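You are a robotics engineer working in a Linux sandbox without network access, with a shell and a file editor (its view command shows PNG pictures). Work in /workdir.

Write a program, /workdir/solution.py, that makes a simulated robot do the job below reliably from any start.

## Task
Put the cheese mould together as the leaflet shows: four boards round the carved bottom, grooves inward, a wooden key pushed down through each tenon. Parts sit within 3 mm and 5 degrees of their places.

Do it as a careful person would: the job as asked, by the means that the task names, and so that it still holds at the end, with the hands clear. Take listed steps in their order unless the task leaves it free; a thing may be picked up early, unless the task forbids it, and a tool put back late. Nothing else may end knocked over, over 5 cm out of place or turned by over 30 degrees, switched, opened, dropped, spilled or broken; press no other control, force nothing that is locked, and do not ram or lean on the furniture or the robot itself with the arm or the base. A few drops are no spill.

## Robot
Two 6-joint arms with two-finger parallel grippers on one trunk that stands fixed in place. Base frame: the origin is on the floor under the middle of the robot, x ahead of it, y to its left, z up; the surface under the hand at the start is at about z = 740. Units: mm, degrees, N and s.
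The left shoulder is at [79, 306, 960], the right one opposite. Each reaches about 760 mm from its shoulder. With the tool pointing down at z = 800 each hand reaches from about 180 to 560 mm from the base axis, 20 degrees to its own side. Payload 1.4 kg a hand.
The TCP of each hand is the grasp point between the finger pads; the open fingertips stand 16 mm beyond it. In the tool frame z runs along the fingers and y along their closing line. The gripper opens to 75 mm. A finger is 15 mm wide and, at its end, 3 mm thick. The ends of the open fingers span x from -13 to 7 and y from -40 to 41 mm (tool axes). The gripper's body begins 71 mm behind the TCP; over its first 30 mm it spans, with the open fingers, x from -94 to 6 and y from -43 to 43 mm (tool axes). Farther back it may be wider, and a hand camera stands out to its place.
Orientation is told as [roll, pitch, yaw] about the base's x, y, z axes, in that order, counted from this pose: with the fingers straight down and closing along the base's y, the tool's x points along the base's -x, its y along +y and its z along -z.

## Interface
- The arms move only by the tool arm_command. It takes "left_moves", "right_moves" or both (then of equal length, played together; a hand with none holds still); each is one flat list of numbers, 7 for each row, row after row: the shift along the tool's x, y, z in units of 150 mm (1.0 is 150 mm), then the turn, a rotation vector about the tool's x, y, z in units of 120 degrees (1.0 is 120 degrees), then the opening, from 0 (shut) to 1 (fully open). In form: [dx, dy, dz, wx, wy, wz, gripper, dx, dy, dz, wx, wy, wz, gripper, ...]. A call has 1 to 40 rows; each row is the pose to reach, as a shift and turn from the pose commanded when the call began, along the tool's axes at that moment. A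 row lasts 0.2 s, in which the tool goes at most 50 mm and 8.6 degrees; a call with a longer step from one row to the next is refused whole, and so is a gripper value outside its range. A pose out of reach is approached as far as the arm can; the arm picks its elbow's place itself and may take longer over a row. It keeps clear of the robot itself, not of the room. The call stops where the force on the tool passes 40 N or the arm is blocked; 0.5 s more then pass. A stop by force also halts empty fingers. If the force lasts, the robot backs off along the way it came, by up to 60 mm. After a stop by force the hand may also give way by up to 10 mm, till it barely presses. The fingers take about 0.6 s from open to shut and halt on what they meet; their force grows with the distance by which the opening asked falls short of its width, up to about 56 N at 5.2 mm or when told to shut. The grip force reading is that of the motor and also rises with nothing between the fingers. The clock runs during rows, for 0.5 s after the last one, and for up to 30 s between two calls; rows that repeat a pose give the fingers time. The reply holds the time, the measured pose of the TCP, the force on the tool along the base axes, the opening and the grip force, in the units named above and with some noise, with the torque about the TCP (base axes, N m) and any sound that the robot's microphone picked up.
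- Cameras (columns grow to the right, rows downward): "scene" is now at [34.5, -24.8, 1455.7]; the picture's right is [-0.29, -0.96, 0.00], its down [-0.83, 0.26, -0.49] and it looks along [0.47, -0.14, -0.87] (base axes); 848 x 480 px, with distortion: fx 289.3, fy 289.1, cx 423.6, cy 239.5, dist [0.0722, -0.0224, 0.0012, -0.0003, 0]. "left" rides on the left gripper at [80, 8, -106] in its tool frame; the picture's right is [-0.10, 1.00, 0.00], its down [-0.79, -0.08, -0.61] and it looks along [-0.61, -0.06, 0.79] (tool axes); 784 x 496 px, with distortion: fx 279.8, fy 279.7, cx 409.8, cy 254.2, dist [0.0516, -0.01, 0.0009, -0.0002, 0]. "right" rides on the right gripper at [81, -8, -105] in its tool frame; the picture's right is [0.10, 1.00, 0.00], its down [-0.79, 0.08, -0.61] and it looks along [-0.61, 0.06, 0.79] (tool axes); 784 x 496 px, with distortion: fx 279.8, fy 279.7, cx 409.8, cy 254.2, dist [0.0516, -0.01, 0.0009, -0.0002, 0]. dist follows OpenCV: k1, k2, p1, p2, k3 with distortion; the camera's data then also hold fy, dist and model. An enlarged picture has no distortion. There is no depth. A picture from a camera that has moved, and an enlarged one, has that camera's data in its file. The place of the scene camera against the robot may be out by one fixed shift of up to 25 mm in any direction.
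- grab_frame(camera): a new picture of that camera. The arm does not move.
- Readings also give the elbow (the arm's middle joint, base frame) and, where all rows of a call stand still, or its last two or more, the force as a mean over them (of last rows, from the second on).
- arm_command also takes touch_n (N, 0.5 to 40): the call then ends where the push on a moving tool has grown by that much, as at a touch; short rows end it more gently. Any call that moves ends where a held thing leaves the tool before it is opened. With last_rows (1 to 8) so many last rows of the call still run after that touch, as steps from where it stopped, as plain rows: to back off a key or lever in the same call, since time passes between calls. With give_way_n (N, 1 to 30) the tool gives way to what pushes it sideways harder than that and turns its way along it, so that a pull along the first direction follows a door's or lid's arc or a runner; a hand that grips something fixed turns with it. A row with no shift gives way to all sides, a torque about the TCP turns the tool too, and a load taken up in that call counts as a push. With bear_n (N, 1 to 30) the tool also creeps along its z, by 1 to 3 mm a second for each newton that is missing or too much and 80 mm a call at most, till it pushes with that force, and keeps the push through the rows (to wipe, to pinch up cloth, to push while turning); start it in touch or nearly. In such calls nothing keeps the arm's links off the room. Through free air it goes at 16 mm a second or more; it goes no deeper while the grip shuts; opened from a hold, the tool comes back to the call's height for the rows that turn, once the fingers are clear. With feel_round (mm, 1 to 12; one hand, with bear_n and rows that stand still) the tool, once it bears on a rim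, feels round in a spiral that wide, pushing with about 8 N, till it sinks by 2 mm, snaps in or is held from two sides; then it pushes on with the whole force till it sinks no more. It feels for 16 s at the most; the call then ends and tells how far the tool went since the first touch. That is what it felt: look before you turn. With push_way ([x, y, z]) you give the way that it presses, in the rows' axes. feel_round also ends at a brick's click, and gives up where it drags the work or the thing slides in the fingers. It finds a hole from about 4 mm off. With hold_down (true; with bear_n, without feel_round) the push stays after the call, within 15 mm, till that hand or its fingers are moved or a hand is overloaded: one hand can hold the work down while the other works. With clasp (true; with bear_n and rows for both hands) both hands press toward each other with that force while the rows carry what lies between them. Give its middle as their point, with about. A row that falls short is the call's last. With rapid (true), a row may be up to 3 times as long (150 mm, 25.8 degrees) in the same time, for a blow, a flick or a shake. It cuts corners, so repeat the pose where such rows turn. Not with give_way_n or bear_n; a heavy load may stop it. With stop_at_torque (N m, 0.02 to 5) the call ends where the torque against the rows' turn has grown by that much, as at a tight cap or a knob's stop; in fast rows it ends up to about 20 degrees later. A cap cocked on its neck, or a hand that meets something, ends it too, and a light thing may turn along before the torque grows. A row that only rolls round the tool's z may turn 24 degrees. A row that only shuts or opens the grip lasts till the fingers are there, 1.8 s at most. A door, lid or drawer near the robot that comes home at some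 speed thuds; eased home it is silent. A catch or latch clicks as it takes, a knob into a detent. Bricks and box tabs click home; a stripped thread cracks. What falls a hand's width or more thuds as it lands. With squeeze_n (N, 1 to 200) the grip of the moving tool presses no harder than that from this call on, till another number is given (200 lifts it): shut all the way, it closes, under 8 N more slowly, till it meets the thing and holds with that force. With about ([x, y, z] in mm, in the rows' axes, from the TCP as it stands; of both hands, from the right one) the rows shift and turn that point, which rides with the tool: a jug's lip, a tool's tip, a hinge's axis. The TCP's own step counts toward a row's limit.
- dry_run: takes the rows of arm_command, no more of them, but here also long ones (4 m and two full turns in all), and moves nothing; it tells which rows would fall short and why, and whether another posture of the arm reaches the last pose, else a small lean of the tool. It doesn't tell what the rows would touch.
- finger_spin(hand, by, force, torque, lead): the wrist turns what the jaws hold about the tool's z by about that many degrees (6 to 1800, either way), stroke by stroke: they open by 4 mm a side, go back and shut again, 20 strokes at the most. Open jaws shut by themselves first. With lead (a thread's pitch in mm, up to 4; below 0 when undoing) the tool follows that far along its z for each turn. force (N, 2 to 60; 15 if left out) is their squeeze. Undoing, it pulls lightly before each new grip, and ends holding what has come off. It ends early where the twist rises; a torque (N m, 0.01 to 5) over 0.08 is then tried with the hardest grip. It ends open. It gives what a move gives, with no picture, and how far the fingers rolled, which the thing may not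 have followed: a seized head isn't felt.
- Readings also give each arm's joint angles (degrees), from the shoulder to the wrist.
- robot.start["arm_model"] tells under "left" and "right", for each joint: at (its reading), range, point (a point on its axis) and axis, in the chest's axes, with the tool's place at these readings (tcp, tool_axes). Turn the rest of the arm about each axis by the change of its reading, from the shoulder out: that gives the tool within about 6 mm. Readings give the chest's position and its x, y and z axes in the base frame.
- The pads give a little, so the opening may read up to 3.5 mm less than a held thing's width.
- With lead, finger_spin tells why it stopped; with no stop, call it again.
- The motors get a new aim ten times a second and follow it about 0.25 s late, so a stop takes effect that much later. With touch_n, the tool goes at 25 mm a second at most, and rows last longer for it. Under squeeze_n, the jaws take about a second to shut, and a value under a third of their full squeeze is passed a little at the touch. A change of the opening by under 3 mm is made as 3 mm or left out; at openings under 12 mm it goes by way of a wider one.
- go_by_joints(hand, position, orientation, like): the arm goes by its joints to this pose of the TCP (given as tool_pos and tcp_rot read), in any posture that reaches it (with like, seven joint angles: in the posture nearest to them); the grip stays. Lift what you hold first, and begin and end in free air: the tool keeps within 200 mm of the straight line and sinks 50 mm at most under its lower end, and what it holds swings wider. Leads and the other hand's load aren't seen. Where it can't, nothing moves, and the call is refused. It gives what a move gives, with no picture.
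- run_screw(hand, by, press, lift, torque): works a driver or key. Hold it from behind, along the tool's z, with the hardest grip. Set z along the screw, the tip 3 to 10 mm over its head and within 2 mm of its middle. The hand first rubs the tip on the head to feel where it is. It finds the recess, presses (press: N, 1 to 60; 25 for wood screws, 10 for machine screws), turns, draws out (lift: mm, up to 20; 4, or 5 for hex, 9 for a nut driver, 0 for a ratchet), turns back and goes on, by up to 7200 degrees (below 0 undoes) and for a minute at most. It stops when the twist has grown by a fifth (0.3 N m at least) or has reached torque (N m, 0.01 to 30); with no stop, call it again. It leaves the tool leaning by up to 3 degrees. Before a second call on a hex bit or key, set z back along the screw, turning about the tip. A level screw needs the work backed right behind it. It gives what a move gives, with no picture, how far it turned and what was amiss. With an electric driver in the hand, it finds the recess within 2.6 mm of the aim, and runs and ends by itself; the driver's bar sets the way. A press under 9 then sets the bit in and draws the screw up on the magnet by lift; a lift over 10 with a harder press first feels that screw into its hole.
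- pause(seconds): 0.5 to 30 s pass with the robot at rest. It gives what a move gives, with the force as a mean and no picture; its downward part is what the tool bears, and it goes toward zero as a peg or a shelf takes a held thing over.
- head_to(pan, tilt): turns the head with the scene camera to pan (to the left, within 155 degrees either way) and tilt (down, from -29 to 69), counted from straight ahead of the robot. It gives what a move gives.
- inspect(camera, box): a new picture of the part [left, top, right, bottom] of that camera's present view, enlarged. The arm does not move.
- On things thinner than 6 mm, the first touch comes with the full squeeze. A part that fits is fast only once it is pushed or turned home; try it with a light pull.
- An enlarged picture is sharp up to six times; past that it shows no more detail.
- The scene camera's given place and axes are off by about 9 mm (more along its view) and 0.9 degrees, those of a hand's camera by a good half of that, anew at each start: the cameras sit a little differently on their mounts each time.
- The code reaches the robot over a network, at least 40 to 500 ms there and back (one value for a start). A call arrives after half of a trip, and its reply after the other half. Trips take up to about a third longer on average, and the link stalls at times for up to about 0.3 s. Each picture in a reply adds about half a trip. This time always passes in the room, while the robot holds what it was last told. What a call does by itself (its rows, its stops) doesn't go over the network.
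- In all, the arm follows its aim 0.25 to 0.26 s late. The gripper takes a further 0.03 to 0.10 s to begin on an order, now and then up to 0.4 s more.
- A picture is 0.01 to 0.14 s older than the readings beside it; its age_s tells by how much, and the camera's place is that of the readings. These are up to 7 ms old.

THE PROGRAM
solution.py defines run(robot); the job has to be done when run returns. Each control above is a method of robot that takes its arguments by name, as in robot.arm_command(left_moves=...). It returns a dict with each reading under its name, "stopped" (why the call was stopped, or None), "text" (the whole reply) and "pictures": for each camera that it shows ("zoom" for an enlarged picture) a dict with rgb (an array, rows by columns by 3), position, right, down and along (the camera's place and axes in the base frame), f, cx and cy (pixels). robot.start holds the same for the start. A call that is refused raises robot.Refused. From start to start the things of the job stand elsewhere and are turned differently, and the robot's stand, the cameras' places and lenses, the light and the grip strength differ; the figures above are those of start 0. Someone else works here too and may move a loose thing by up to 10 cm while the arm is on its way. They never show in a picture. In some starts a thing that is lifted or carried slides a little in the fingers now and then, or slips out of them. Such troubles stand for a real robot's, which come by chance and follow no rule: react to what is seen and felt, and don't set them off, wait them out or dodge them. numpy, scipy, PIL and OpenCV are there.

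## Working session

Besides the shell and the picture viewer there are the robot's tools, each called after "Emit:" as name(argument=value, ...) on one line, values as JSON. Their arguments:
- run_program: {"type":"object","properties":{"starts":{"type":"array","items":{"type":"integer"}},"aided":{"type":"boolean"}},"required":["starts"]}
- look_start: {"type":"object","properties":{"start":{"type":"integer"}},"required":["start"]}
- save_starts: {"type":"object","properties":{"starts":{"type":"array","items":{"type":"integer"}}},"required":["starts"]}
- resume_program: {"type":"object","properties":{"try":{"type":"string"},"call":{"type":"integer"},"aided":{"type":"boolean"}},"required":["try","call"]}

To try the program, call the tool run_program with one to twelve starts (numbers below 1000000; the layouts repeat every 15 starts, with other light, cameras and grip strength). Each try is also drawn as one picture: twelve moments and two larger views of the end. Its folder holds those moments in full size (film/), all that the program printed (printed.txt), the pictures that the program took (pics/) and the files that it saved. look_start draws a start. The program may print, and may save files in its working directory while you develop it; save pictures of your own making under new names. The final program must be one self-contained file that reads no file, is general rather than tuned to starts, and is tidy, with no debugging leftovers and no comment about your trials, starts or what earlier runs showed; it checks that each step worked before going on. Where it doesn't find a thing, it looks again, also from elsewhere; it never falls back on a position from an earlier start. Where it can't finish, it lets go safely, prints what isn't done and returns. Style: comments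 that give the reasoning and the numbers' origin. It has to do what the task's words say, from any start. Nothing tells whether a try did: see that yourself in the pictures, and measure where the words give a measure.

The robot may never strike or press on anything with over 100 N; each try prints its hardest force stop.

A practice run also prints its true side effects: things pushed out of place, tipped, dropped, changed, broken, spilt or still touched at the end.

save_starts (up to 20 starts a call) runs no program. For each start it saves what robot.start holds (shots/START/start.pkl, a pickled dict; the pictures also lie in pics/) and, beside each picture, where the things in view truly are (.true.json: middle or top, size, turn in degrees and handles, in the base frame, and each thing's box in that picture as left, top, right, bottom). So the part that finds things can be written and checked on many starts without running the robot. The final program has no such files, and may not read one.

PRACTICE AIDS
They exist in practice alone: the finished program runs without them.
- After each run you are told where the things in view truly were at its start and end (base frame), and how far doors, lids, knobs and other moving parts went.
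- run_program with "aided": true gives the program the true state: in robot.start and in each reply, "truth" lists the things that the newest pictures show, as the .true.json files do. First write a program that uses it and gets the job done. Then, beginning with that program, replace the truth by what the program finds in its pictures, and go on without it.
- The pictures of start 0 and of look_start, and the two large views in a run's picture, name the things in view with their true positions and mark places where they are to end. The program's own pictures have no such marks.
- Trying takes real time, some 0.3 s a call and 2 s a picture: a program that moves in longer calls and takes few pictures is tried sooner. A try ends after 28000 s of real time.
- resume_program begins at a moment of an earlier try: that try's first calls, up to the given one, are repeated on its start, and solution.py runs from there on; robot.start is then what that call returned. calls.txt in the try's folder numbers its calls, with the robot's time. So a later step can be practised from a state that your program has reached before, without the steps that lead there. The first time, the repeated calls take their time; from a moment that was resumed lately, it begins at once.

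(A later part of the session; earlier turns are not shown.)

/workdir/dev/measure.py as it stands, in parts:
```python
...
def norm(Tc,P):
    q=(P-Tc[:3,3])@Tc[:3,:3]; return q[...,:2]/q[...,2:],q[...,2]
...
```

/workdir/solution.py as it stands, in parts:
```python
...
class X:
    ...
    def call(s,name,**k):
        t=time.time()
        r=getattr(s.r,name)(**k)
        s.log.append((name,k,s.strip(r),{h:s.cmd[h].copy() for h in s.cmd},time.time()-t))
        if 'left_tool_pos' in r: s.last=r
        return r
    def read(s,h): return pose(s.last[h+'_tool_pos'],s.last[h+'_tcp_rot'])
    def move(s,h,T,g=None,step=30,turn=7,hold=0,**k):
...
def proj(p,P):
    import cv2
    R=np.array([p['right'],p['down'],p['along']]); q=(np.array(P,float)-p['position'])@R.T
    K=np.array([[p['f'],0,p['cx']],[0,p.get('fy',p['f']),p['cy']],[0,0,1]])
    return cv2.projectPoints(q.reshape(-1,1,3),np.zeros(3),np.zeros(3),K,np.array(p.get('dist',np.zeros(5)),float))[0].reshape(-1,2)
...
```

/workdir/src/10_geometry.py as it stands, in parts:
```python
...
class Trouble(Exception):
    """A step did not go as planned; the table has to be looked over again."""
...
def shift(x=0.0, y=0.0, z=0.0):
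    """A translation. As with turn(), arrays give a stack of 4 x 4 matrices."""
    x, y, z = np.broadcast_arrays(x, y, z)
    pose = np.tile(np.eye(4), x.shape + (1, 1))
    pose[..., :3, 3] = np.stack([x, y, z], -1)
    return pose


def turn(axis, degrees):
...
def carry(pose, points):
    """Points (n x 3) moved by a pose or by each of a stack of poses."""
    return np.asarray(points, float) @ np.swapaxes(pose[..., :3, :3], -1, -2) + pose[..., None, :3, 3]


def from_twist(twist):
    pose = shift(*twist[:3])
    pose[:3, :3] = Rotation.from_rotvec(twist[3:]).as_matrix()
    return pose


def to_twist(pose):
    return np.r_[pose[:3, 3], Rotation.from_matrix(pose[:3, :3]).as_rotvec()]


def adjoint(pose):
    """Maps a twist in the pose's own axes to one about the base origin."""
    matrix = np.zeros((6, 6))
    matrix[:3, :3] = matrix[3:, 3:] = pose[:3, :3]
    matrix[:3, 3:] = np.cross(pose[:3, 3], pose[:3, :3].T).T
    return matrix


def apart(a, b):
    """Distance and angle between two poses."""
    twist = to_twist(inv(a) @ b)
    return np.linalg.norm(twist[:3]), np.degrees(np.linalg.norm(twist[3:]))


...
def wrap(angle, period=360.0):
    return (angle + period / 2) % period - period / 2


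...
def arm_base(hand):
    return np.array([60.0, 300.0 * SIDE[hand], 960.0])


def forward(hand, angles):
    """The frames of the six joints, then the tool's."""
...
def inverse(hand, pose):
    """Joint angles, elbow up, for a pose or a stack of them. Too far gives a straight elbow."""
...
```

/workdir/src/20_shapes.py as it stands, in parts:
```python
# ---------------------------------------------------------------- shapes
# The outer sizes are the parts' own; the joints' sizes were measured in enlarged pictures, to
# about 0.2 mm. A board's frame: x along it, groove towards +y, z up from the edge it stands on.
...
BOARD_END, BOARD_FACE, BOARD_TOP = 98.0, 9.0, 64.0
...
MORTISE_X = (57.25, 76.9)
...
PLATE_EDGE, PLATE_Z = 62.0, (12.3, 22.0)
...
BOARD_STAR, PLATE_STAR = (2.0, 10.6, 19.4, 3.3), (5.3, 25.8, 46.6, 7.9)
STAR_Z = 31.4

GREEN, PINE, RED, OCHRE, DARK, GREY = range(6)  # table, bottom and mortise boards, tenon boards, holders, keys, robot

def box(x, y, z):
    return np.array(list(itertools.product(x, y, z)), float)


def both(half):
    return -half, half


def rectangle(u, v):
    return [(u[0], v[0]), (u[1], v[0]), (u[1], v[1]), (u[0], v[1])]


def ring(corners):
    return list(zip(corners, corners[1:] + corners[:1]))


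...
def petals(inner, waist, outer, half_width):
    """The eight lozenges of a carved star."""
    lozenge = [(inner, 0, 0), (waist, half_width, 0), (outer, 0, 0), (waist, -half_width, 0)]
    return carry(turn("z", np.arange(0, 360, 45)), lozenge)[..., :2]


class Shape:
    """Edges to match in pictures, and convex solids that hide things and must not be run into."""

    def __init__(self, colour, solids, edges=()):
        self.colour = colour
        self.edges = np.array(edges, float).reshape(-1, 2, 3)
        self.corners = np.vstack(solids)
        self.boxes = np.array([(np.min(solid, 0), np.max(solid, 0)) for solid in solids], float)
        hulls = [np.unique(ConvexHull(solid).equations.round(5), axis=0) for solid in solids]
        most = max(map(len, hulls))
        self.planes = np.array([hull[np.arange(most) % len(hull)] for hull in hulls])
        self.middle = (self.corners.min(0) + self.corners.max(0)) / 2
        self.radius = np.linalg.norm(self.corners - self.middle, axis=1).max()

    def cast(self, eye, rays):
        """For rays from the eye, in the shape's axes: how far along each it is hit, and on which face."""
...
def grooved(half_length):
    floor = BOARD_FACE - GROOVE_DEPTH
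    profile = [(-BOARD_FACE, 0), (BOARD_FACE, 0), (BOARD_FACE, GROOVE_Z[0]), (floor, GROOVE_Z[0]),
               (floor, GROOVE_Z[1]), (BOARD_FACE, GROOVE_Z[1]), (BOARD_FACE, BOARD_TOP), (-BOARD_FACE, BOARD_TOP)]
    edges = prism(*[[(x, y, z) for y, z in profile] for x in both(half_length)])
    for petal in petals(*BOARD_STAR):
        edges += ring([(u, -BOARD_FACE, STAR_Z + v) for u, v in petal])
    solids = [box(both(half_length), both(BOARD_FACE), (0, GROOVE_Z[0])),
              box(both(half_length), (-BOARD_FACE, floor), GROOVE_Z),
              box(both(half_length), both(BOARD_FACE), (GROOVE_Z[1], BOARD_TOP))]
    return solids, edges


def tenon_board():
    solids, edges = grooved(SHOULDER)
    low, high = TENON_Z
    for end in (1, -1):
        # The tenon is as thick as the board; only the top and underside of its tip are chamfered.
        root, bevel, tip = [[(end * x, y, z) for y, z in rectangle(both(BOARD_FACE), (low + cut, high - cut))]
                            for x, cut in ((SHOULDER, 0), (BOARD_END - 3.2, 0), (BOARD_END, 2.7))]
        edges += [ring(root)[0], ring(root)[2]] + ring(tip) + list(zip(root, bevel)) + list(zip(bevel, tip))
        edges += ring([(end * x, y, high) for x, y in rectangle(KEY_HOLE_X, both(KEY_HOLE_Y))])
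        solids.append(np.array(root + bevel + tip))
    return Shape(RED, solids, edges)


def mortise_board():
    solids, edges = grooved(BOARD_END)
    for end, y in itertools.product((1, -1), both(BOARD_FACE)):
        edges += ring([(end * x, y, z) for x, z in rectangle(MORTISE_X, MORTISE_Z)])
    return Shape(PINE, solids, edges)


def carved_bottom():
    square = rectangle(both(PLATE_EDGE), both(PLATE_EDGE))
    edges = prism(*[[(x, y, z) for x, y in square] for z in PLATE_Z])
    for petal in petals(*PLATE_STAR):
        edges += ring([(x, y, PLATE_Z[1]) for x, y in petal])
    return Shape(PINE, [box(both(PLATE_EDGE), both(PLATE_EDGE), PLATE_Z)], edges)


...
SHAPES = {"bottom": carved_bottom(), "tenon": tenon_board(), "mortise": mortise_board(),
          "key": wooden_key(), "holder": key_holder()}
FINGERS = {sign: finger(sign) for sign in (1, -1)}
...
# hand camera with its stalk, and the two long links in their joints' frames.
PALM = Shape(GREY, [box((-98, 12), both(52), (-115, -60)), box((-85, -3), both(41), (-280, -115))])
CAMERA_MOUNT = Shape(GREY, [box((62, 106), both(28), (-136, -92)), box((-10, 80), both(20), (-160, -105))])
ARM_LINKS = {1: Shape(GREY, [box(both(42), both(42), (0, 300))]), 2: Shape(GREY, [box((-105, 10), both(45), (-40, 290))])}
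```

View /tmp/s2.png

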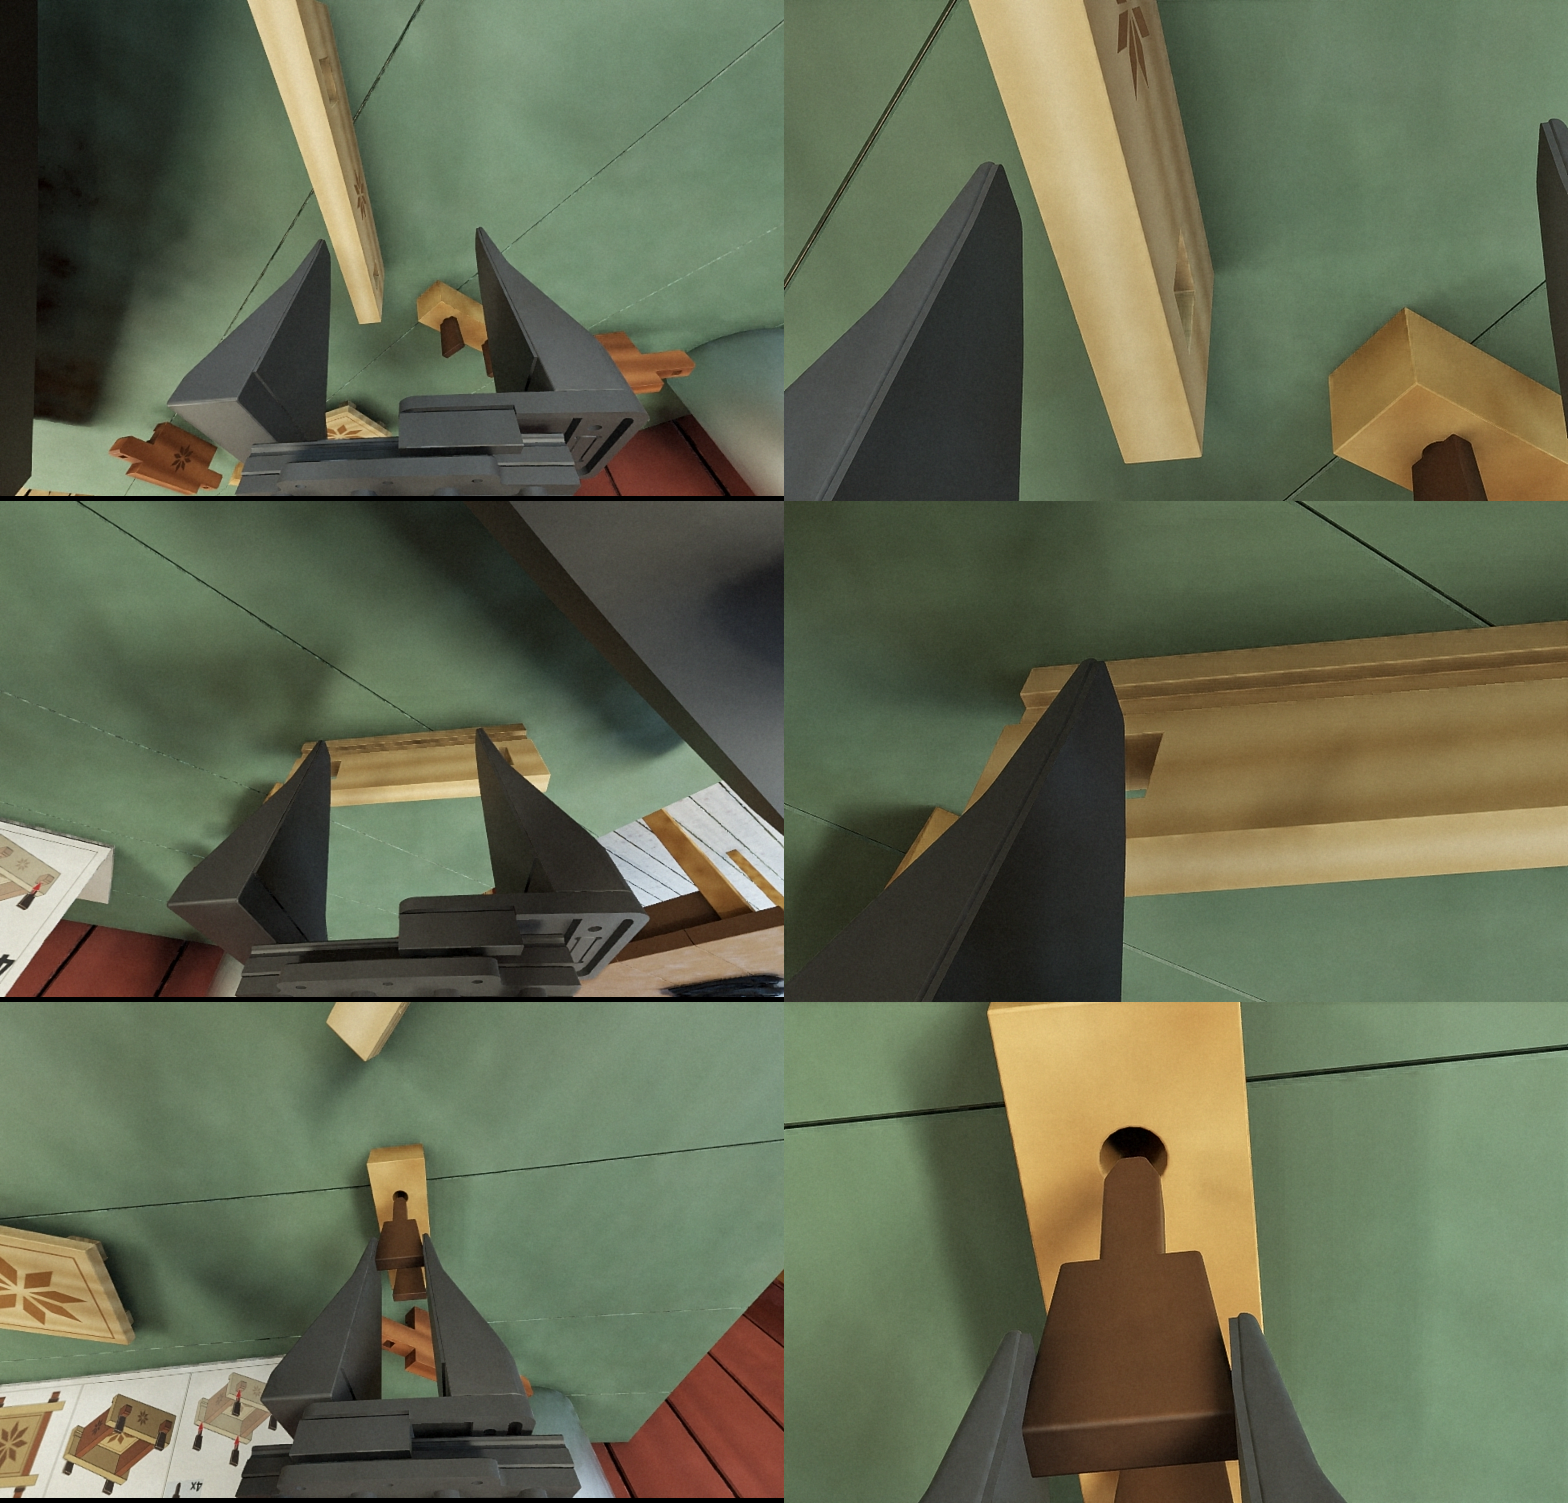

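```bash
cd /workdir; python3 - <<'E'
import re
s=open('src/20_shapes.py').read()
s=s.replace("GREEN, PINE, RED, OCHRE, DARK, GREY = range(6)  # table, bottom and mortise boards, tenon boards, holders, keys, robot",
"# Colours: the table, the bottom and mortise boards, the tenon boards, holders, keys, the robot, anything.\nGREEN, PINE, RED, OCHRE, DARK, GREY, ANY = range(7)")
s=s.replace('''    def __init__(self, colour, solids, edges=()):
        self.colour = colour
        self.edges = np.array(edges, float).reshape(-1, 2, 3)
''','''    def __init__(self, colour, solids, edges=(), marks=()):
        self.colour = colour
        self.edges = np.array([*edges, *marks], float).reshape(-1, 2, 3)
        self.is_mark = np.arange(len(self.edges)) >= len(edges)  # carvings and the rims of holes
''')
s=s.replace('''    for petal in petals(*BOARD_STAR):
        edges += ring([(u, -BOARD_FACE, STAR_Z + v) for u, v in petal])
''','''    marks = [edge for petal in petals(*BOARD_STAR) for edge in ring([(u, -BOARD_FACE, STAR_Z + v) for u, v in petal])]
''')
s=s.replace("    return solids, edges\n","    return solids, edges, marks\n").replace("solids, edges = grooved","solids, edges, marks = grooved")
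s=s.replace("        edges += ring([(end * x, y, high)","        marks += ring([(end * x, y, high)").replace("Shape(RED, solids, edges)","Shape(RED, solids, edges, marks)")
s=s.replace("        edges += ring([(end * x, y, z) for x, z in rectangle(MORTISE_X","        marks += ring([(end * x, y, z) for x, z in rectangle(MORTISE_X").replace("Shape(PINE, solids, edges)","Shape(PINE, solids, edges, marks)")
s=s.replace('''    for petal in petals(*PLATE_STAR):
        edges += ring([(x, y, PLATE_Z[1]) for x, y in petal])
    return Shape(PINE, [box(both(PLATE_EDGE), both(PLATE_EDGE), PLATE_Z)], edges)''','''    marks = [edge for petal in petals(*PLATE_STAR) for edge in ring([(x, y, PLATE_Z[1]) for x, y in petal])]
    return Shape(PINE, [box(both(PLATE_EDGE), both(PLATE_EDGE), PLATE_Z)], edges, marks)''')
s=s.replace("PALM = Shape(GREY,","PALM = Shape(ANY,").replace("CAMERA_MOUNT = Shape(GREY,","CAMERA_MOUNT = Shape(ANY,")
s=s.replace("ARM_LINKS = {1: Shape(GREY, [box(both(42), both(42), (0, 300))]), 2: Shape(GREY, [box((-105, 10), both(45), (-40, 290))])}",
"ARM_LINKS = {1: Shape(ANY, [box(both(42), both(42), (0, 300))]),\n             2: Shape(ANY, [box((-105, 10), both(45), (-40, 290))])}\nTRUNK = Shape(ANY, [box((-200, 170), both(400), (600, 900))])")
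open('src/20_shapes.py','w').write(s)
E
cat > src/30_world.py <<'E'


# ---------------------------------------------------------------- what is where
# The joints leave under a millimetre of play, while the hands are read to some degrees only. So
# the parts' poses and the errors of arms and cameras are all estimated together, in one Kalman
# filter that every picture feeds.

KINDS = ("bottom", "tenon", "tenon", "mortise", "mortise", "holder", "holder", "key", "key", "key", "key")


def spread(mm, degrees):
    """Standard deviations of a twist; either argument is one number or one for each axis."""
    return np.r_[np.broadcast_to(mm, 3), np.radians(np.broadcast_to(degrees, 3))]


def sliding(mm, degrees):
    """The spread of a thing that stays flat on the table."""
    return spread((mm, mm, 0), (0, 0, degrees))


def read_pose(reply, hand):
    pose = shift(*reply[hand + "_tool_pos"])
    pose[:3, :3] = Rotation.from_euler("xyz", reply[hand + "_tcp_rot"], degrees=True).as_matrix()
    return pose @ DOWN


def camera_pose(data):
    pose = shift(*data["position"])
    pose[:3, :3] = Rotation.from_matrix(np.column_stack([data["right"], data["down"], data["along"]])).as_matrix()
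    return pose


class Part:
    def __init__(self, kind, slot):
        self.kind, self.shape, self.slot = kind, SHAPES[kind], slot
        self.anchor = None  # its pose in the base frame, or in that of the hand that holds it; None if lost
        self.hand = None
        self.star = 0.0     # evidence that a board's star, and so its groove, is on the side believed


class World:
    # The arms' errors are those that the robot's description gives (2 to 6 degrees at the hand),
    # shared among the joints' zeros and their sag; what neither explains came to 1 mm and 0.3 degrees.
    PLAY = spread(1.0, 0.3)
    ARM_ERRORS = {"zeros": np.radians([1.5] * 6), "sag": np.radians([0.6] * 3), "play": PLAY,
                  "mount": spread((4, 4, 7), 0.5)}

    def __init__(self, start):
        errors = {"scene": spread(16, 0.9)}
        errors.update({(hand, name): size for hand in HANDS for name, size in self.ARM_ERRORS.items()})
        errors.update({number: np.zeros(6) for number in range(len(KINDS))})
        ends = np.cumsum([len(size) for size in errors.values()])
        self.slots = {name: slice(end - len(size), end) for (name, size), end in zip(errors.items(), ends)}
        self.state = np.zeros(ends[-1])
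        self.cov = np.diag(np.concatenate(list(errors.values())) ** 2)
        self.parts = [Part(kind, self.slots[number]) for number, kind in enumerate(KINDS)]
        self.read = {hand: read_pose(start, hand) for hand in HANDS}
        self.width = {hand: start[hand + "_width"] for hand in HANDS}
        self.mount = {hand: inv(self.read[hand]) @ camera_pose(start["pictures"][hand]) for hand in HANDS}
        self.head = camera_pose(start["pictures"]["scene"])
        self.table_tint = {}

    def known(self, *kinds):
        return [part for part in self.parts if part.anchor is not None and (not kinds or part.kind in kinds)]

    def held(self, hand):
        return next((part for part in self.known() if part.hand == hand), None)

    # Each of the next three gives a pose and its twist per unit of the state.

    def hand(self, hand):
        angles = inverse(hand, self.read[hand])
        levers = self.levers(hand, angles)
        frames = forward(hand, angles + self.joint_errors(hand, levers))
        jacobian = np.zeros((6, len(self.state)))
        joints = np.column_stack([adjoint(frame)[:, 3 + "xyz".index(axis)] for frame, axis in zip(frames, JOINT_AXES)])
        jacobian[:, self.slots[hand, "zeros"]] = joints
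        jacobian[:, self.slots[hand, "sag"]] = joints[:, 1:4] * levers
        # At full stretch the model's arm falls a little short of the reading; the rest is kept.
        rest = inv(forward(hand, angles)[-1]) @ self.read[hand]
        return self.offset(frames[-1] @ rest, jacobian, self.slots[hand, "play"])

    def camera(self, camera):
        if camera == "scene":
            return self.offset(self.head, np.zeros((6, len(self.state))), self.slots["scene"])
        pose, jacobian = self.hand(camera)
        return self.offset(pose @ self.mount[camera], jacobian, self.slots[camera, "mount"])

    def part(self, part):
        pose, jacobian = self.hand(part.hand) if part.hand else (np.eye(4), np.zeros((6, len(self.state))))
        return self.offset(pose @ part.anchor, jacobian, part.slot)

    def offset(self, pose, jacobian, slot):
        pose = pose @ from_twist(self.state[slot])
        jacobian[:, slot] = adjoint(pose)
        return pose, jacobian

    def pose(self, thing):
        """The best estimate for a part or, given its name, a hand."""
        return (self.hand(thing) if thing in HANDS else self.part(thing))[0]

    @staticmethod
    def levers(hand, angles):
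        """How far the hand's weight hangs out from the three pitching joints, in units of 300 mm."""
        frames = forward(hand, angles)
        outward = frames[0][:3, 0]
        return np.array([(frames[-1][:3, 3] - frame[:3, 3]) @ outward for frame in frames[1:4]]) / 300

    def joint_errors(self, hand, levers):
        sag = np.r_[0, self.state[self.slots[hand, "sag"]] * levers, 0, 0]
        return np.degrees(self.state[self.slots[hand, "zeros"]] + sag)

    def to_reading(self, hand, pose):
        """What the hand will read when it truly is at this pose."""
        angles = inverse(hand, pose)
        rest = inv(forward(hand, angles)[-1]) @ pose
        return forward(hand, angles - self.joint_errors(hand, self.levers(hand, angles)))[-1] @ rest

    def note_reading(self, hand, reading):
        """The farther an arm has moved, the less of its play is still known."""
        distance, angle = apart(self.read[hand], reading)
        self.read[hand] = reading
        if distance > 0.4 or angle > 0.25:
            slot, kept = self.slots[hand, "play"], 0.9 * np.exp(-distance / 60 - angle / 15)
            self.state[slot] *= kept
            self.cov[slot] *= kept
            self.cov[:, slot] *= kept
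            self.cov[slot, slot] += np.diag(self.PLAY ** 2) * (1 - kept ** 2)

    def loosen(self, part, size):
        self.cov[part.slot, part.slot] += np.diag(size ** 2)

    def put(self, part, pose, size, hand=None):
        """Takes a part to be at a pose (in the hand's frame if one holds it), forgetting all else."""
        part.anchor, part.hand = pose, hand
        self.cov[part.slot] = self.cov[:, part.slot] = 0
        self.loosen(part, size)

    def put_by(self, part, pose, size, jacobian):
        """Takes a part to be at a pose that is known relative to something else, whose errors it shares."""
        link = np.eye(len(self.state))
        link[part.slot] = adjoint(inv(pose)) @ jacobian * (size > 0)[:, None]
        part.anchor, part.hand = pose, None
        self.cov = link @ self.cov @ link.T
        self.loosen(part, size)

    def fold(self):
        """Moves the parts' corrections out of the state, so that they stay small."""
        for part in self.known():
            part.anchor = part.anchor @ from_twist(self.state[part.slot])
        self.state[self.parts[0].slot.start:] = 0

    def save(self):
        return self.state.copy(), self.cov.copy(), [(part.anchor, part.hand, part.star) for part in self.parts]

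    def restore(self, saved):
        self.state, self.cov = saved[0].copy(), saved[1].copy()
        for part, fields in zip(self.parts, saved[2]):
            part.anchor, part.hand, part.star = fields

    def fingers(self, hand):
        """The fingers' poses in the tool's frame."""
        return [(FINGERS[sign], shift(y=sign * self.width[hand] / 2)) for sign in (1, -1)]

    def bodies(self, camera):
        """All that a camera may see, as shapes with their poses: the parts first, then the robot."""
        bodies = [(part.shape, self.pose(part)) for part in self.known()]
        for hand in sorted(HANDS, key=lambda name: name != camera):
            tool = self.pose(hand)
            bodies += [(shape, tool @ pose) for shape, pose in self.fingers(hand)] + [(PALM, tool)]
            if hand != camera:
                frames = forward(hand, inverse(hand, tool))
                bodies += [(CAMERA_MOUNT, tool)] + [(shape, frames[joint]) for joint, shape in ARM_LINKS.items()]
        return bodies + [(TRUNK, np.eye(4))]
E
cat > src/40_seeing.py <<'E'


# ---------------------------------------------------------------- matching edges
# A tint is (log R/G, log G/B, log brightness), taken relative to the table's in the same picture,
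# which cancels the light and the camera's cast. Means and spreads are from the parts' pictures.

TINT = np.array([(0, 0, 0), (0.33, 0.15, 0.3), (0.68, 0.3, -0.1), (0.48, 0.35, 0.2), (0.6, 0.25, -0.7),
                 (0.15, -0.25, -0.6), (0.3, 0, 0)])
TINT_SPREAD = np.array([(0.07, 0.12, 0.5), (0.12, 0.17, 0.5), (0.18, 0.22, 0.5), (0.14, 0.22, 0.5), (0.2, 0.25, 0.5),
                        (0.1, 0.14, 0.6), (2, 2, 3)])
BACK = 690.0        # behind this x stand the leaflet, the can and the bowl
EDGE_ERROR = 0.2    # how far a whole edge of a shape may be from the real one


def tint(rgb):
    red, green, blue = np.moveaxis(np.log(rgb + 6.0), -1, 0)  # the offset keeps grain from colouring the dark
    return np.stack([red - green, green - blue, (red + green + blue) / 3], -1)


class Picture:
    """An enlarged picture, which is free of distortion."""

    def __init__(self, camera, data):
        self.camera, self.given = camera, camera_pose(data)
        self.rgb = np.asarray(data["rgb"], np.float32)
        self.size = np.array(self.rgb.shape[1::-1])
        self.focal, self.centre = data["f"], np.array([data["cx"], data["cy"]])

    def project(self, eye, points):
        local = (points - eye[:3, 3]) @ eye[:3, :3]
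        return local[..., :2] / np.maximum(local[..., 2:], 1e-3) * self.focal + self.centre, local[..., 2]

    def rays(self, eye, pixels):
        return np.c_[(pixels - self.centre) / self.focal, np.ones(len(pixels))] @ eye[:3, :3].T

    def inside(self, pixels, margin=0):
        return np.all((pixels >= margin) & (pixels <= self.size - 1 - margin), -1)

    def sample(self, pixels, image=None):
        return cv2.remap(self.rgb if image is None else image, pixels.astype(np.float32), None, cv2.INTER_LINEAR,
                         borderMode=cv2.BORDER_REPLICATE)


def trace(bodies, eye, rays):
    """What each ray meets first: depth, the body's number (-1 for none), face and colour."""
    depth = np.where(rays[:, 2] < -0.05, (TABLE - 0.5 - eye[2, 3]) / np.minimum(rays[:, 2], -0.05), 1e4)
    ground = eye[:3, 3] + rays * depth[:, None]
    colour = np.where((ground[:, 0] > 120) & (ground[:, 0] < BACK + 30) & (abs(ground[:, 1]) < 700), GREEN, ANY)
    body, face = np.full(len(rays), -1), np.zeros(len(rays), int)
    for number, (shape, pose) in enumerate(bodies):
        hits, faces = shape.cast((eye[:3, 3] - pose[:3, 3]) @ pose[:3, :3], rays @ pose[:3, :3])
        nearer = hits < depth
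        depth[nearer], body[nearer], face[nearer], colour[nearer] = hits[nearer], number, faces[nearer], shape.colour
    return depth, body, face, colour


def table_tint(world, picture):
    """The table's tint where the picture should show it; else as this camera last saw it."""
    eye = world.camera(picture.camera)[0]
    grid = np.stack(np.meshgrid(*[np.linspace(5, size - 5, 24) for size in picture.size]), -1).reshape(-1, 2)
    tints = tint(picture.sample(grid[None])[0])
    bare = trace(world.bodies(picture.camera), eye, picture.rays(eye, grid))[3] == GREEN
    bare &= tints[:, 0] < np.percentile(tints[:, 0], 5) + 0.15  # nothing else is as green
    if bare.sum() > 40 or picture.camera not in world.table_tint:
        world.table_tint[picture.camera] = np.median(tints[bare if bare.any() else slice(None)], 0)
    return world.table_tint[picture.camera]


class Outline:
    """Points on the edges that the picture should show if all were as believed."""

    def __init__(self, world, picture, parts, fingers):
        bodies, known = world.bodies(picture.camera), world.known()
        eye, eye_jacobian = world.camera(picture.camera)
        self.jacobians = {known.index(part): world.part(part)[1] - eye_jacobian for part in parts}
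        if fingers:
            self.jacobians.update({len(known) + n: world.hand(picture.camera)[1] - eye_jacobian for n in (0, 1)})
        ends = np.vstack([carry(bodies[n][1], bodies[n][0].edges.reshape(-1, 3)) for n in self.jacobians]).reshape(-1, 2, 3)
        owner = np.concatenate([np.full(len(bodies[n][0].edges), n) for n in self.jacobians])
        is_mark = np.concatenate([bodies[n][0].is_mark for n in self.jacobians])

        tips, depths = picture.project(eye, ends)
        length = np.linalg.norm(tips[:, 1] - tips[:, 0], axis=1)
        count = np.where((length > 5) & (depths.min(1) > 15), np.clip(np.round(length / 10), 1, 60), 0).astype(int)
        edge = np.repeat(np.arange(len(ends)), count)
        share = (np.arange(len(edge)) - (np.cumsum(count) - count)[edge] + 0.5) / count[edge]
        points = ends[edge, 0] + share[:, None] * (ends[edge, 1] - ends[edge, 0])
        pixels, depth = picture.project(eye, points)
        keep = picture.inside(pixels, 6)
        keep[keep] = trace(bodies, eye, picture.rays(eye, pixels[keep]))[0] > depth[keep] - 0.4
        edge, points, pixels, depth = edge[keep], points[keep], pixels[keep], depth[keep]
        tangent = (tips[edge, 1] - tips[edge, 0]) / length[edge, None]
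        normal = tangent[:, ::-1] * (1, -1)

        # An edge is usable where it parts two faces and no other edge blurs into it.
        beside = pixels + np.array([-3, -0.7, 0.7, 3])[:, None, None] * normal
        _, body, face, colour = [a.reshape(4, -1) for a in trace(bodies, eye, picture.rays(eye, beside.reshape(-1, 2)))]
        label, own = body * 100000 + face, body[1:3] == owner[edge]
        keep = (label[0] == label[1]) & (label[2] == label[3])
        keep &= np.where(is_mark[edge], own.all(0), own.any(0) & (label[1] != label[2]))

        edge = edge[keep]
        self.owner, self.is_mark, self.colours = owner[edge], is_mark[edge], colour[1:3, keep].T
        self.points, self.pixels, self.normal, self.tangent = points[keep], pixels[keep], normal[keep], tangent[keep]
        self.scale = picture.focal / depth[keep]  # pixels to the mm
        self.sharers = np.bincount(edge, minlength=1)[edge]
        sideways = np.sum(self.normal * (self.pixels - picture.centre), 1) / picture.focal
        self.pull = np.c_[self.normal, -sideways] @ eye[:3, :3].T * self.scale[:, None]
        per_twist = np.c_[self.pull, np.cross(self.points, self.pull)]
        self.rows = np.zeros((len(edge), len(world.state)))  # pixels along the normal per unit of the state
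        for number, jacobian in self.jacobians.items():
            self.rows[self.owner == number] = per_twist[self.owner == number] @ jacobian

    def doubt(self, cov):
        return np.sqrt(np.maximum(np.sum(self.rows @ cov * self.rows, 1), 0))

    def search(self, picture, table, reach):
        """The likeliest few edges across each point: their offsets in pixels, and how well they suit."""
        steps = np.arange(-int(reach.max()) - 5, int(reach.max()) + 6)
        across = self.pixels[:, None] + steps[:, None] * self.normal[:, None]
        profile = np.mean([picture.sample(across + along * self.tangent[:, None]) for along in (-2, -1, 0, 1, 2)], 0)
        slope = np.linalg.norm(gaussian_filter1d(profile, 1.0, axis=1, order=1), axis=2)
        before, here, after = slope[:, 3:-5], slope[:, 4:-4], slope[:, 5:-3]
        peak = (here > before) & (here >= after) & picture.inside(across[:, 4:-4], 2) & (abs(steps[4:-4]) <= reach[:, None])
        point, step = np.nonzero(peak & (here > 1.5))
        before, here, after = before[point, step], here[point, step], after[point, step]
        offset = steps[step + 4] + 0.5 * (after - before) / (2 * here - before - after)
        sides = np.stack([profile[point, step + 1] + profile[point, step + 2],
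                          profile[point, step + 6] + profile[point, step + 7]], 1) / 2
        tints, colours = tint(sides) - table, self.colours[point]
        slack = TINT_SPREAD[colours] * np.where(self.is_mark[point], 2.0, 1.0)[:, None, None]
        misfit = np.sum(((tints - TINT[colours]) / slack) ** 2, (1, 2))
        contrast = here / (sides.mean((1, 2)) + 30)
        suits = contrast ** 2 / (contrast ** 2 + 0.04 ** 2) / (1 + (misfit / 9) ** 3)
        # Between two colours, the change in redness must go the right way as well.
        due = np.where((colours == ANY).any(1), 0, np.diff(TINT[colours, 0])[:, 0])
        change = np.diff(tints[..., 0])[:, 0] / np.where(abs(due) > 0.25, due, np.inf)
        suits *= np.where(abs(due) > 0.25, np.clip(change * 3 - 0.3, 0.02, 1), 1)
        offsets, merits = np.zeros((2, *peak.shape))
        offsets[point, step], merits[point, step] = offset, suits
        best = np.argsort(-merits, 1)[:, :5]
        self.offsets, self.merits = np.take_along_axis(offsets, best, 1), np.take_along_axis(merits, best, 1)

    def match(self, moved, doubt):
        """Shares each point among its edges by nearness: mean offset, its variance, and the chance of a match."""
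        weights = self.merits * np.exp(-0.5 * ((self.offsets - moved[:, None]) / doubt[:, None]) ** 2)
        total = weights.sum(1) + 1e-12
        mean = np.sum(weights * self.offsets, 1) / total
        return mean, np.sum(weights * (self.offsets - mean[:, None]) ** 2, 1) / total, total / (total + 0.15)


def absorb(world, picture, parts=None, within=40.0, fingers=False):
    """Corrects the world by one picture. The search starts as wide as the doubt is (at most
    `within` pixels) and narrows round by round. Returns the outline as finally matched."""
    parts = world.known() if parts is None else parts
    table, prior, cov = table_tint(world, picture), world.state.copy(), world.cov
    blur = within
    for _ in range(9):
        outline = Outline(world, picture, parts, fingers)
        if not len(outline.rows):
            return outline
        floor = np.hypot(0.7, 1.5 * EDGE_ERROR * outline.scale)
        doubt = np.minimum(outline.doubt(cov), within)
        blur = min(blur, np.percentile(doubt, 95))
        outline.search(picture, table, np.minimum(3 * np.hypot(doubt, floor) + blur + 2, 100))
        start = world.state.copy()
        for _ in range(3):
            moved = outline.rows @ (world.state - start)
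            width = np.hypot(doubt, floor)
            offset, variance, chance = outline.match(moved, width)
            # The points of one edge share its error, and while the search is wide, its mismatch too.
            shared = (EDGE_ERROR * outline.scale) ** 2 + blur ** 2 + variance
            weighted = outline.rows.T * (chance / (0.5 ** 2 + shared * (1 + outline.sharers / 2)))
            information = weighted @ outline.rows
            cov = np.linalg.solve(np.eye(len(prior)) + world.cov @ information, world.cov)
            world.state = prior + cov @ (weighted @ offset + information @ (start - prior))
            doubt = np.minimum(np.hypot(outline.doubt(cov), np.minimum(blur, outline.doubt(world.cov))), within)
            blur *= 0.75
        moved = outline.rows @ (world.state - start)
        if blur < 0.3 and np.percentile(abs(moved), 95) < 1.0:
            break
    outline.found = np.max(outline.merits * (abs(outline.offsets - moved[:, None]) < 1.5 * floor[:, None]), 1) > 0.2
    world.cov = (cov + cov.T) / 2
    world.fold()
    return outline


def agreement(world, outline, part):
    """The share of a part's plain outline that was found, or None if too little was in view. It is
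    taken along the part and across it, as a board that has slid along itself still fits its long edges."""
    own = (outline.owner == world.known().index(part)) & (outline.colours[:, 0] != outline.colours[:, 1])
    own &= (outline.colours != ANY).all(1)
    if own.sum() < 8:
        return None
    telling = (outline.pull[own] / outline.scale[own, None] @ world.pose(part)[:3, :2]) ** 2
    return float(np.min((outline.found[own] @ telling + 0.35) / (telling.sum(0) + 0.5)))
E
cat > src/50_rig.py <<'E'


# ---------------------------------------------------------------- moving and looking

FULL_OPENING = 75.0


def tool(x, y, z, heading=0.0):
    """The tool's pose, fingers down. At heading 0 its camera is on the robot's side."""
    return shift(x, y, z) @ turn("z", heading) @ DOWN


def rest_pose(hand):
    """Out to the side, where the arm hides nothing on the table from the scene camera."""
    return tool(190, 540 * SIDE[hand], 965)


def sweep(hand, start, goal, count):
    """Poses on the way from start to goal. The way goes round the shoulder and keeps the roll
    joint within its range; what is level in the hand at both ends stays level."""
    def polar(pose):
        x, y = pose[:2, 3] - arm_base(hand)[:2]
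        swing, heading = np.degrees(np.arctan2(y, x)), np.degrees(np.arctan2(-pose[0, 1], pose[1, 1]))
        tilt = to_twist(turn("z", -heading) @ pose @ DOWN)[3:]
        return np.r_[swing, np.hypot(x, y), pose[2, 3], wrap(heading - swing), tilt]

    way = np.linspace(polar(start), polar(goal), count + 1)[1:]
    poses = np.tile(np.eye(4), (count, 1, 1))
    poses[:, :3, :3] = Rotation.from_rotvec(way[:, 4:]).as_matrix()
    return (shift(*arm_base(hand)[:2]) @ turn("z", way[:, 0]) @ shift(way[:, 1], 0, way[:, 2])
            @ turn("z", way[:, 3]) @ poses @ DOWN)


def line(start, goal, step, turn_step=6.0):
    twist = to_twist(inv(start) @ goal)
    count = int(max(np.linalg.norm(twist[:3]) / step, np.degrees(np.linalg.norm(twist[3:])) / turn_step)) + 1
    return [start @ from_twist(twist * share) for share in np.arange(1, count + 1) / count]


class Rig:
    """The robot's controls, in terms of true poses."""

    def __init__(self, robot):
        self.robot, self.world = robot, World(robot.start)
        self.lens = {camera: (data["f"], np.array([data["cx"], data["cy"]]), np.array(data["rgb"].shape[1::-1]))
                     for camera, data in robot.start["pictures"].items()}
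        self.aim = dict(self.world.read)  # the poses last commanded, as readings
        self.opening = dict(self.world.width)
        self.reply = robot.start

    def note(self, reply):
        self.reply = reply
        for hand in HANDS:
            self.world.note_reading(hand, read_pose(reply, hand))
            self.world.width[hand] = reply[hand + "_width"]

    def play(self, hand, poses, **options):
        """Sends poses as rows, 20 to a call so that no call turns by half a turn."""
        for first in range(0, len(poses), 20):
            rows = [np.r_[to_twist(inv(self.aim[hand]) @ pose) / spread(150, 120), self.opening[hand] / FULL_OPENING]
                    for pose in poses[first:first + 20]]
            try:
                self.note(self.robot.arm_command(**{hand + "_moves": np.ravel(rows).tolist()}, **options))
            except self.robot.Refused as refusal:
                raise Trouble(f"a move was refused: {refusal}") from None
            self.aim[hand] = poses[first + len(rows) - 1]
            if self.reply["stopped"] or any(key.startswith(hand + " hand out of reach") for key in self.reply):
                self.aim[hand] = self.world.read[hand]
                raise Trouble(f"the {hand} arm stopped: {self.reply['stopped'] or 'out of reach'}")

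    def travel(self, hand, goal):
        """A long move through free air, at 175 mm and 35 degrees a second at most."""
        start, goal = self.aim[hand], self.world.to_reading(hand, goal)
        steps = [apart(*pair) for pair in itertools.pairwise([start, *sweep(hand, start, goal, 12)])]
        self.play(hand, sweep(hand, start, goal, int(12 * np.max(np.array(steps) / (35, 7))) + 1))

    def move(self, hand, goal, step=25.0, **options):
        """A straight move. The lag that the arm has now is expected to stay."""
        self.play(hand, line(self.aim[hand], self.aim[hand] @ inv(self.world.pose(hand)) @ goal, step), **options)

    def push(self, hand, offset, step=25.0, **options):
        """Shifts the aim along the base's axes, wherever the hand has got to."""
        self.play(hand, line(self.aim[hand], shift(*offset) @ self.aim[hand], step), **options)

    def grip(self, hand, opening, **options):
        self.opening[hand] = opening
        self.play(hand, [self.aim[hand]] * 2, **options)

    def take_picture(self, camera, points, margin=10.0):
        """An enlarged picture that holds these points, with a margin in mm."""
        focal, centre, size = self.lens[camera]
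        local = carry(inv(self.world.camera(camera)[0]), points)
        depth = np.maximum(local[:, 2:], 30)
        pixels, pad = local[:, :2] / depth * focal + centre, margin * focal / depth
        low, high = np.clip((pixels - pad).min(0), 0, size), np.clip((pixels + pad).max(0), 0, size)
        half = size / 2 * max(np.max((high - low) / size), 1 / 6)  # sharp up to six times
        middle = np.clip((low + high) / 2, half, size - half)
        reply = self.robot.inspect(camera=camera, box=np.r_[middle - half, middle + half].round().astype(int).tolist())
        picture = Picture(camera, reply["pictures"]["zoom"])
        # The camera's place comes with more decimals than the tool's pose does.
        if camera == "scene":
            self.world.head = picture.given
        else:
            self.world.note_reading(camera, picture.given @ inv(self.world.mount[camera]))
        return picture
E
cat > tools/build.py <<'E'
"""build.py [extra dev files...]: concatenates src/*.py (+ extras) into solution.py"""
import glob,sys
extra=sys.argv[1:]
s=''.join(open(f).read() for f in sorted(glob.glob('/workdir/src/*.py')))
for f in extra: s+='\n\n'+open(f).read()
open('/workdir/solution.py','w').write(s)
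compile(s,'solution.py','exec'); print(len(s.splitlines()),'lines')
E
cat > dev/lib.py <<'E'
import glob as _g
for _f in sorted(_g.glob('/workdir/src/*.py')): exec(compile(open(_f).read(),_f,'exec'))
E
cat > dev/exp_survey.py <<'E'
def run(robot):
    import pickle
    rig=Rig(robot); w=rig.world; log=[]
    def shot(tag,cam,pts,margin=10):
        p=rig.take_picture(cam,pts,margin); log.append((tag,cam,dict(rgb=p.rgb.astype(np.uint8),f=p.focal,cx=p.centre[0],cy=p.centre[1],position=p.given[:3,3],right=p.given[:3,0],down=p.given[:3,1],along=p.given[:3,2]),dict(w.read),dict(w.width)))
    for h in HANDS: rig.travel(h,rest_pose(h))
    rig.note(robot.head_to(pan=0,tilt=60))
    truth=robot.grab_frame(camera='scene'); w.head=camera_pose(truth['pictures']['scene']); truth=truth['truth']
    shot('over','scene',box((230,720),(-650,650),(740,804)),0)
    for e in truth:
        if 'leaf' in e['name']: continue
        if 'key' in e['name'] and e['centre'][0] not in (452,502): continue
        c=np.array(e['centre'],float)
        shot(e['name'],'scene',[c+(30*('key' in e['name']),0,0)],125)
    b=[e for e in truth if 'board' in e['name']]
    for h in HANDS:
        rig.travel(h,tool(380,200*SIDE[h],960))
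        shot('fingers',h,carry(w.pose(h),box((-30,8),(-55,55),(-40,15))))
        shot('wide',h,carry(w.pose(h),box((-300,300),(-300,300),(100,))))
        rig.grip(h,30)
        shot('fingers',h,carry(w.pose(h),box((-30,8),(-35,35),(-40,15))))
        rig.travel(h,tool(380,60*SIDE[h],930,-60*SIDE[h]))
        shot('wide',h,carry(w.pose(h),box((-300,300),(-300,300),(100,))))
        rig.travel(h,rest_pose(h))
    st={k:v for k,v in robot.start.items()}
    pickle.dump((st,truth,log),open('log.pkl','wb'))
    print(rig.reply['t'],[e for e in truth if 'leaf' in e['name']])
E
python3 tools/build.py dev/exp_survey.py
```

```text
801 lines
```

Emit:
run_program(starts=[15,16,17], aided=true)

```text
start 15: the program crashed; ended at 0 s after 1 calls; force stops 0; side effects: none; picture: runs/008_start15/film.png
truly, at the start (base frame, mm): carved mould bottom middle [509.0, -181.0, 751.0], turned -113.0 degrees; tenon board middle [634.0, 181.0, 772.0], turned -130.0 degrees; mortise board middle [302.0, 206.0, 772.0], turned 133.0 degrees; tenon board middle [319.0, -359.0, 772.0], turned 143.0 degrees; mortise board middle [615.0, -516.0, 772.0], turned -99.0 degrees; wooden key middle [452.0, 145.0, 773.0], turned -90.0 degrees; wooden key middle [512.0, 145.0, 773.0], turned -90.0 degrees; wooden key middle [452.0, -445.0, 773.0], turned -90.0 degrees; wooden key middle [512.0, -445.0, 773.0], turned -90.0 degrees
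truly, at the end (base frame, mm): carved mould bottom middle [509.0, -181.0, 751.0], turned -113.0 degrees; tenon board middle [634.0, 181.0, 772.0], turned -130.0 degrees; mortise board middle [302.0, 206.0, 772.0], turned 133.0 degrees; tenon board middle [319.0, -359.0, 772.0], turned 143.0 degrees; mortise board middle [615.0, -516.0, 772.0], turned -99.0 degrees; wooden key middle [452.0, 145.0, 773.0], turned -90.0 degrees; wooden key middle [512.0, 145.0, 773.0], turned -90.0 degrees; wooden key middle [452.0, -445.0, 773.0], turned -90.0 degrees; wooden key middle [512.0, -445.0, 773.0], turned -90.0 degrees
Traceback (most recent call last):
  File "solution.py", line 780, in run
    for h in HANDS: rig.travel(h,rest_pose(h))
                    ~~~~~~~~~~^^^^^^^^^^^^^^^^
  File "solution.py", line 742, in travel
    self.play(hand, sweep(hand, start, goal, int(12 * np.max(np.array(steps) / (35, 7))) + 1))
    ~~~~~~~~~^^^^^^^^^^^^^^^^^^^^^^^^^^^^^^^^^^^^^^^^^^^^^^^^^^^^^^^^^^^^^^^^^^^^^^^^^^^^^^^^^
  File "solution.py", line 732, in play
    raise Trouble(f"a move was refused: {refusal}") from None
<run_path>.Trouble: a move was refused: 1.0013333333333332 is not a number from 0 to 1

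start 16: the program ran to its end; ended at 33 s after 28 calls; force stops 0; side effects: none; picture: runs/008_start16/film.png
truly, at the start (base frame, mm): carved mould bottom middle [488.0, -62.0, 751.0], turned 164.0 degrees; tenon board middle [315.0, 146.0, 772.0], turned 106.0 degrees; mortise board middle [573.0, 249.0, 772.0], turned 26.0 degrees; tenon board middle [446.0, -340.0, 772.0], turned -10.0 degrees; mortise board middle [627.0, 46.0, 772.0], turned -102.0 degrees; wooden key middle [502.0, 345.0, 773.0], turned -90.0 degrees; wooden key middle [562.0, 345.0, 773.0], turned -90.0 degrees; wooden key middle [502.0, -245.0, 773.0], turned -90.0 degrees; wooden key middle [562.0, -245.0, 773.0], turned -90.0 degrees
truly, at the end (base frame, mm): carved mould bottom middle [488.0, -62.0, 751.0], turned 164.0 degrees; tenon board middle [315.0, 146.0, 772.0], turned 106.0 degrees; mortise board middle [573.0, 249.0, 772.0], turned 26.0 degrees; tenon board middle [446.0, -340.0, 772.0], turned -10.0 degrees; mortise board middle [627.0, 46.0, 772.0], turned -102.0 degrees; wooden key middle [502.0, 345.0, 773.0], turned -90.0 degrees; wooden key middle [562.0, 345.0, 773.0], turned -90.0 degrees; wooden key middle [502.0, -245.0, 773.0], turned -90.0 degrees; wooden key middle [562.0, -245.0, 773.0], turned -90.0 degrees
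33.1 []

start 17: the program ran to its end; ended at 32 s after 28 calls; force stops 0; side effects: none; picture: runs/008_start17/film.png
truly, at the start (base frame, mm): carved mould bottom middle [444.0, -95.0, 751.0], turned 167.0 degrees; tenon board middle [604.0, -27.0, 772.0], turned -57.0 degrees; mortise board middle [424.0, 125.0, 772.0], turned -156.0 degrees; tenon board middle [610.0, -410.0, 772.0], turned 54.0 degrees; mortise board middle [496.0, -236.0, 772.0], turned 8.0 degrees; wooden key middle [502.0, 295.0, 773.0], turned -90.0 degrees; wooden key middle [562.0, 295.0, 773.0], turned -90.0 degrees; wooden key middle [502.0, -295.0, 773.0], turned -90.0 degrees; wooden key middle [562.0, -295.0, 773.0], turned -90.0 degrees
truly, at the end (base frame, mm): carved mould bottom middle [444.0, -95.0, 751.0], turned 167.0 degrees; tenon board middle [604.0, -27.0, 772.0], turned -57.0 degrees; mortise board middle [424.0, 125.0, 772.0], turned -156.0 degrees; tenon board middle [610.0, -410.0, 772.0], turned 54.0 degrees; mortise board middle [496.0, -236.0, 772.0], turned 8.0 degrees; wooden key middle [502.0, 295.0, 773.0], turned -90.0 degrees; wooden key middle [562.0, 295.0, 773.0], turned -90.0 degrees; wooden key middle [502.0, -295.0, 773.0], turned -90.0 degrees; wooden key middle [562.0, -295.0, 773.0], turned -90.0 degrees
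31.5 []
```

```bash
ls /workdir/runs
```

```text
002_start1
003_start0
004_start0
005_start0
006_start0
007_start0
008_start15
008_start16
008_start17
```

```bash
cd /workdir; ls src runs; sed -i 's/self.opening = dict(self.world.width)/self.opening = dict.fromkeys(HANDS, FULL_OPENING)/' src/50_rig.py; python3 tools/build.py dev/exp_survey.py; ls runs/008_start16 runs/008_start16/pics | tr '\n' ' '; cat runs/008_start16/calls.txt | cut -c1-100 | head -40
```

```text
runs:
002_start1
003_start0
004_start0
005_start0
006_start0
007_start0
008_start15
008_start16
008_start17

src:
10_geometry.py
20_shapes.py
30_world.py
40_seeing.py
50_rig.py
801 lines
runs/008_start16: calls.txt film film.png log.pkl pics printed.txt solution.py  runs/008_start16/pics: 000_left.json 000_left.png 000_right.json 000_right.png 000_scene.json 000_scene.png 005_scene.json 005_scene.png 006_zoom.json 006_zoom.png 007_zoom.json 007_zoom.png 008_zoom.json 008_zoom.png 009_zoom.json 009_zoom.png 010_zoom.json 010_zoom.png 011_zoom.json 011_zoom.png 012_zoom.json 012_zoom.png 013_zoom.json 013_zoom.png 015_zoom.json 015_zoom.png 016_zoom.json 016_zoom.png 019_zoom.json 019_zoom.png 021_zoom.json 021_zoom.png 025_zoom.json 025_zoom.png 026_zoom.json 026_zoom.png 029_zoom.json 029_zoom.png 031_zoom.json 031_zoom.png 1 1.2 s arm_command
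2 5.3 s arm_command
3 6.6 s head_to
4 6.7 s grab_frame
5 6.8 s inspect
6 7.0 s inspect
7 7.1 s inspect
8 7.3 s inspect
9 7.4 s inspect
10 7.6 s inspect
11 7.7 s inspect
12 7.9 s inspect
13 11.3 s arm_command
14 11.4 s inspect
15 11.6 s inspect
16 13.4 s arm_command
17 13.5 s inspect
18 16.0 s arm_command
19 16.1 s inspect
20 20.8 s arm_command
21 24.2 s arm_command
22 24.2 s inspect
23 24.4 s inspect
24 25.9 s arm_command
25 25.9 s inspect
26 28.4 s arm_command
27 28.5 s inspect
28 33.1 s arm_command
```

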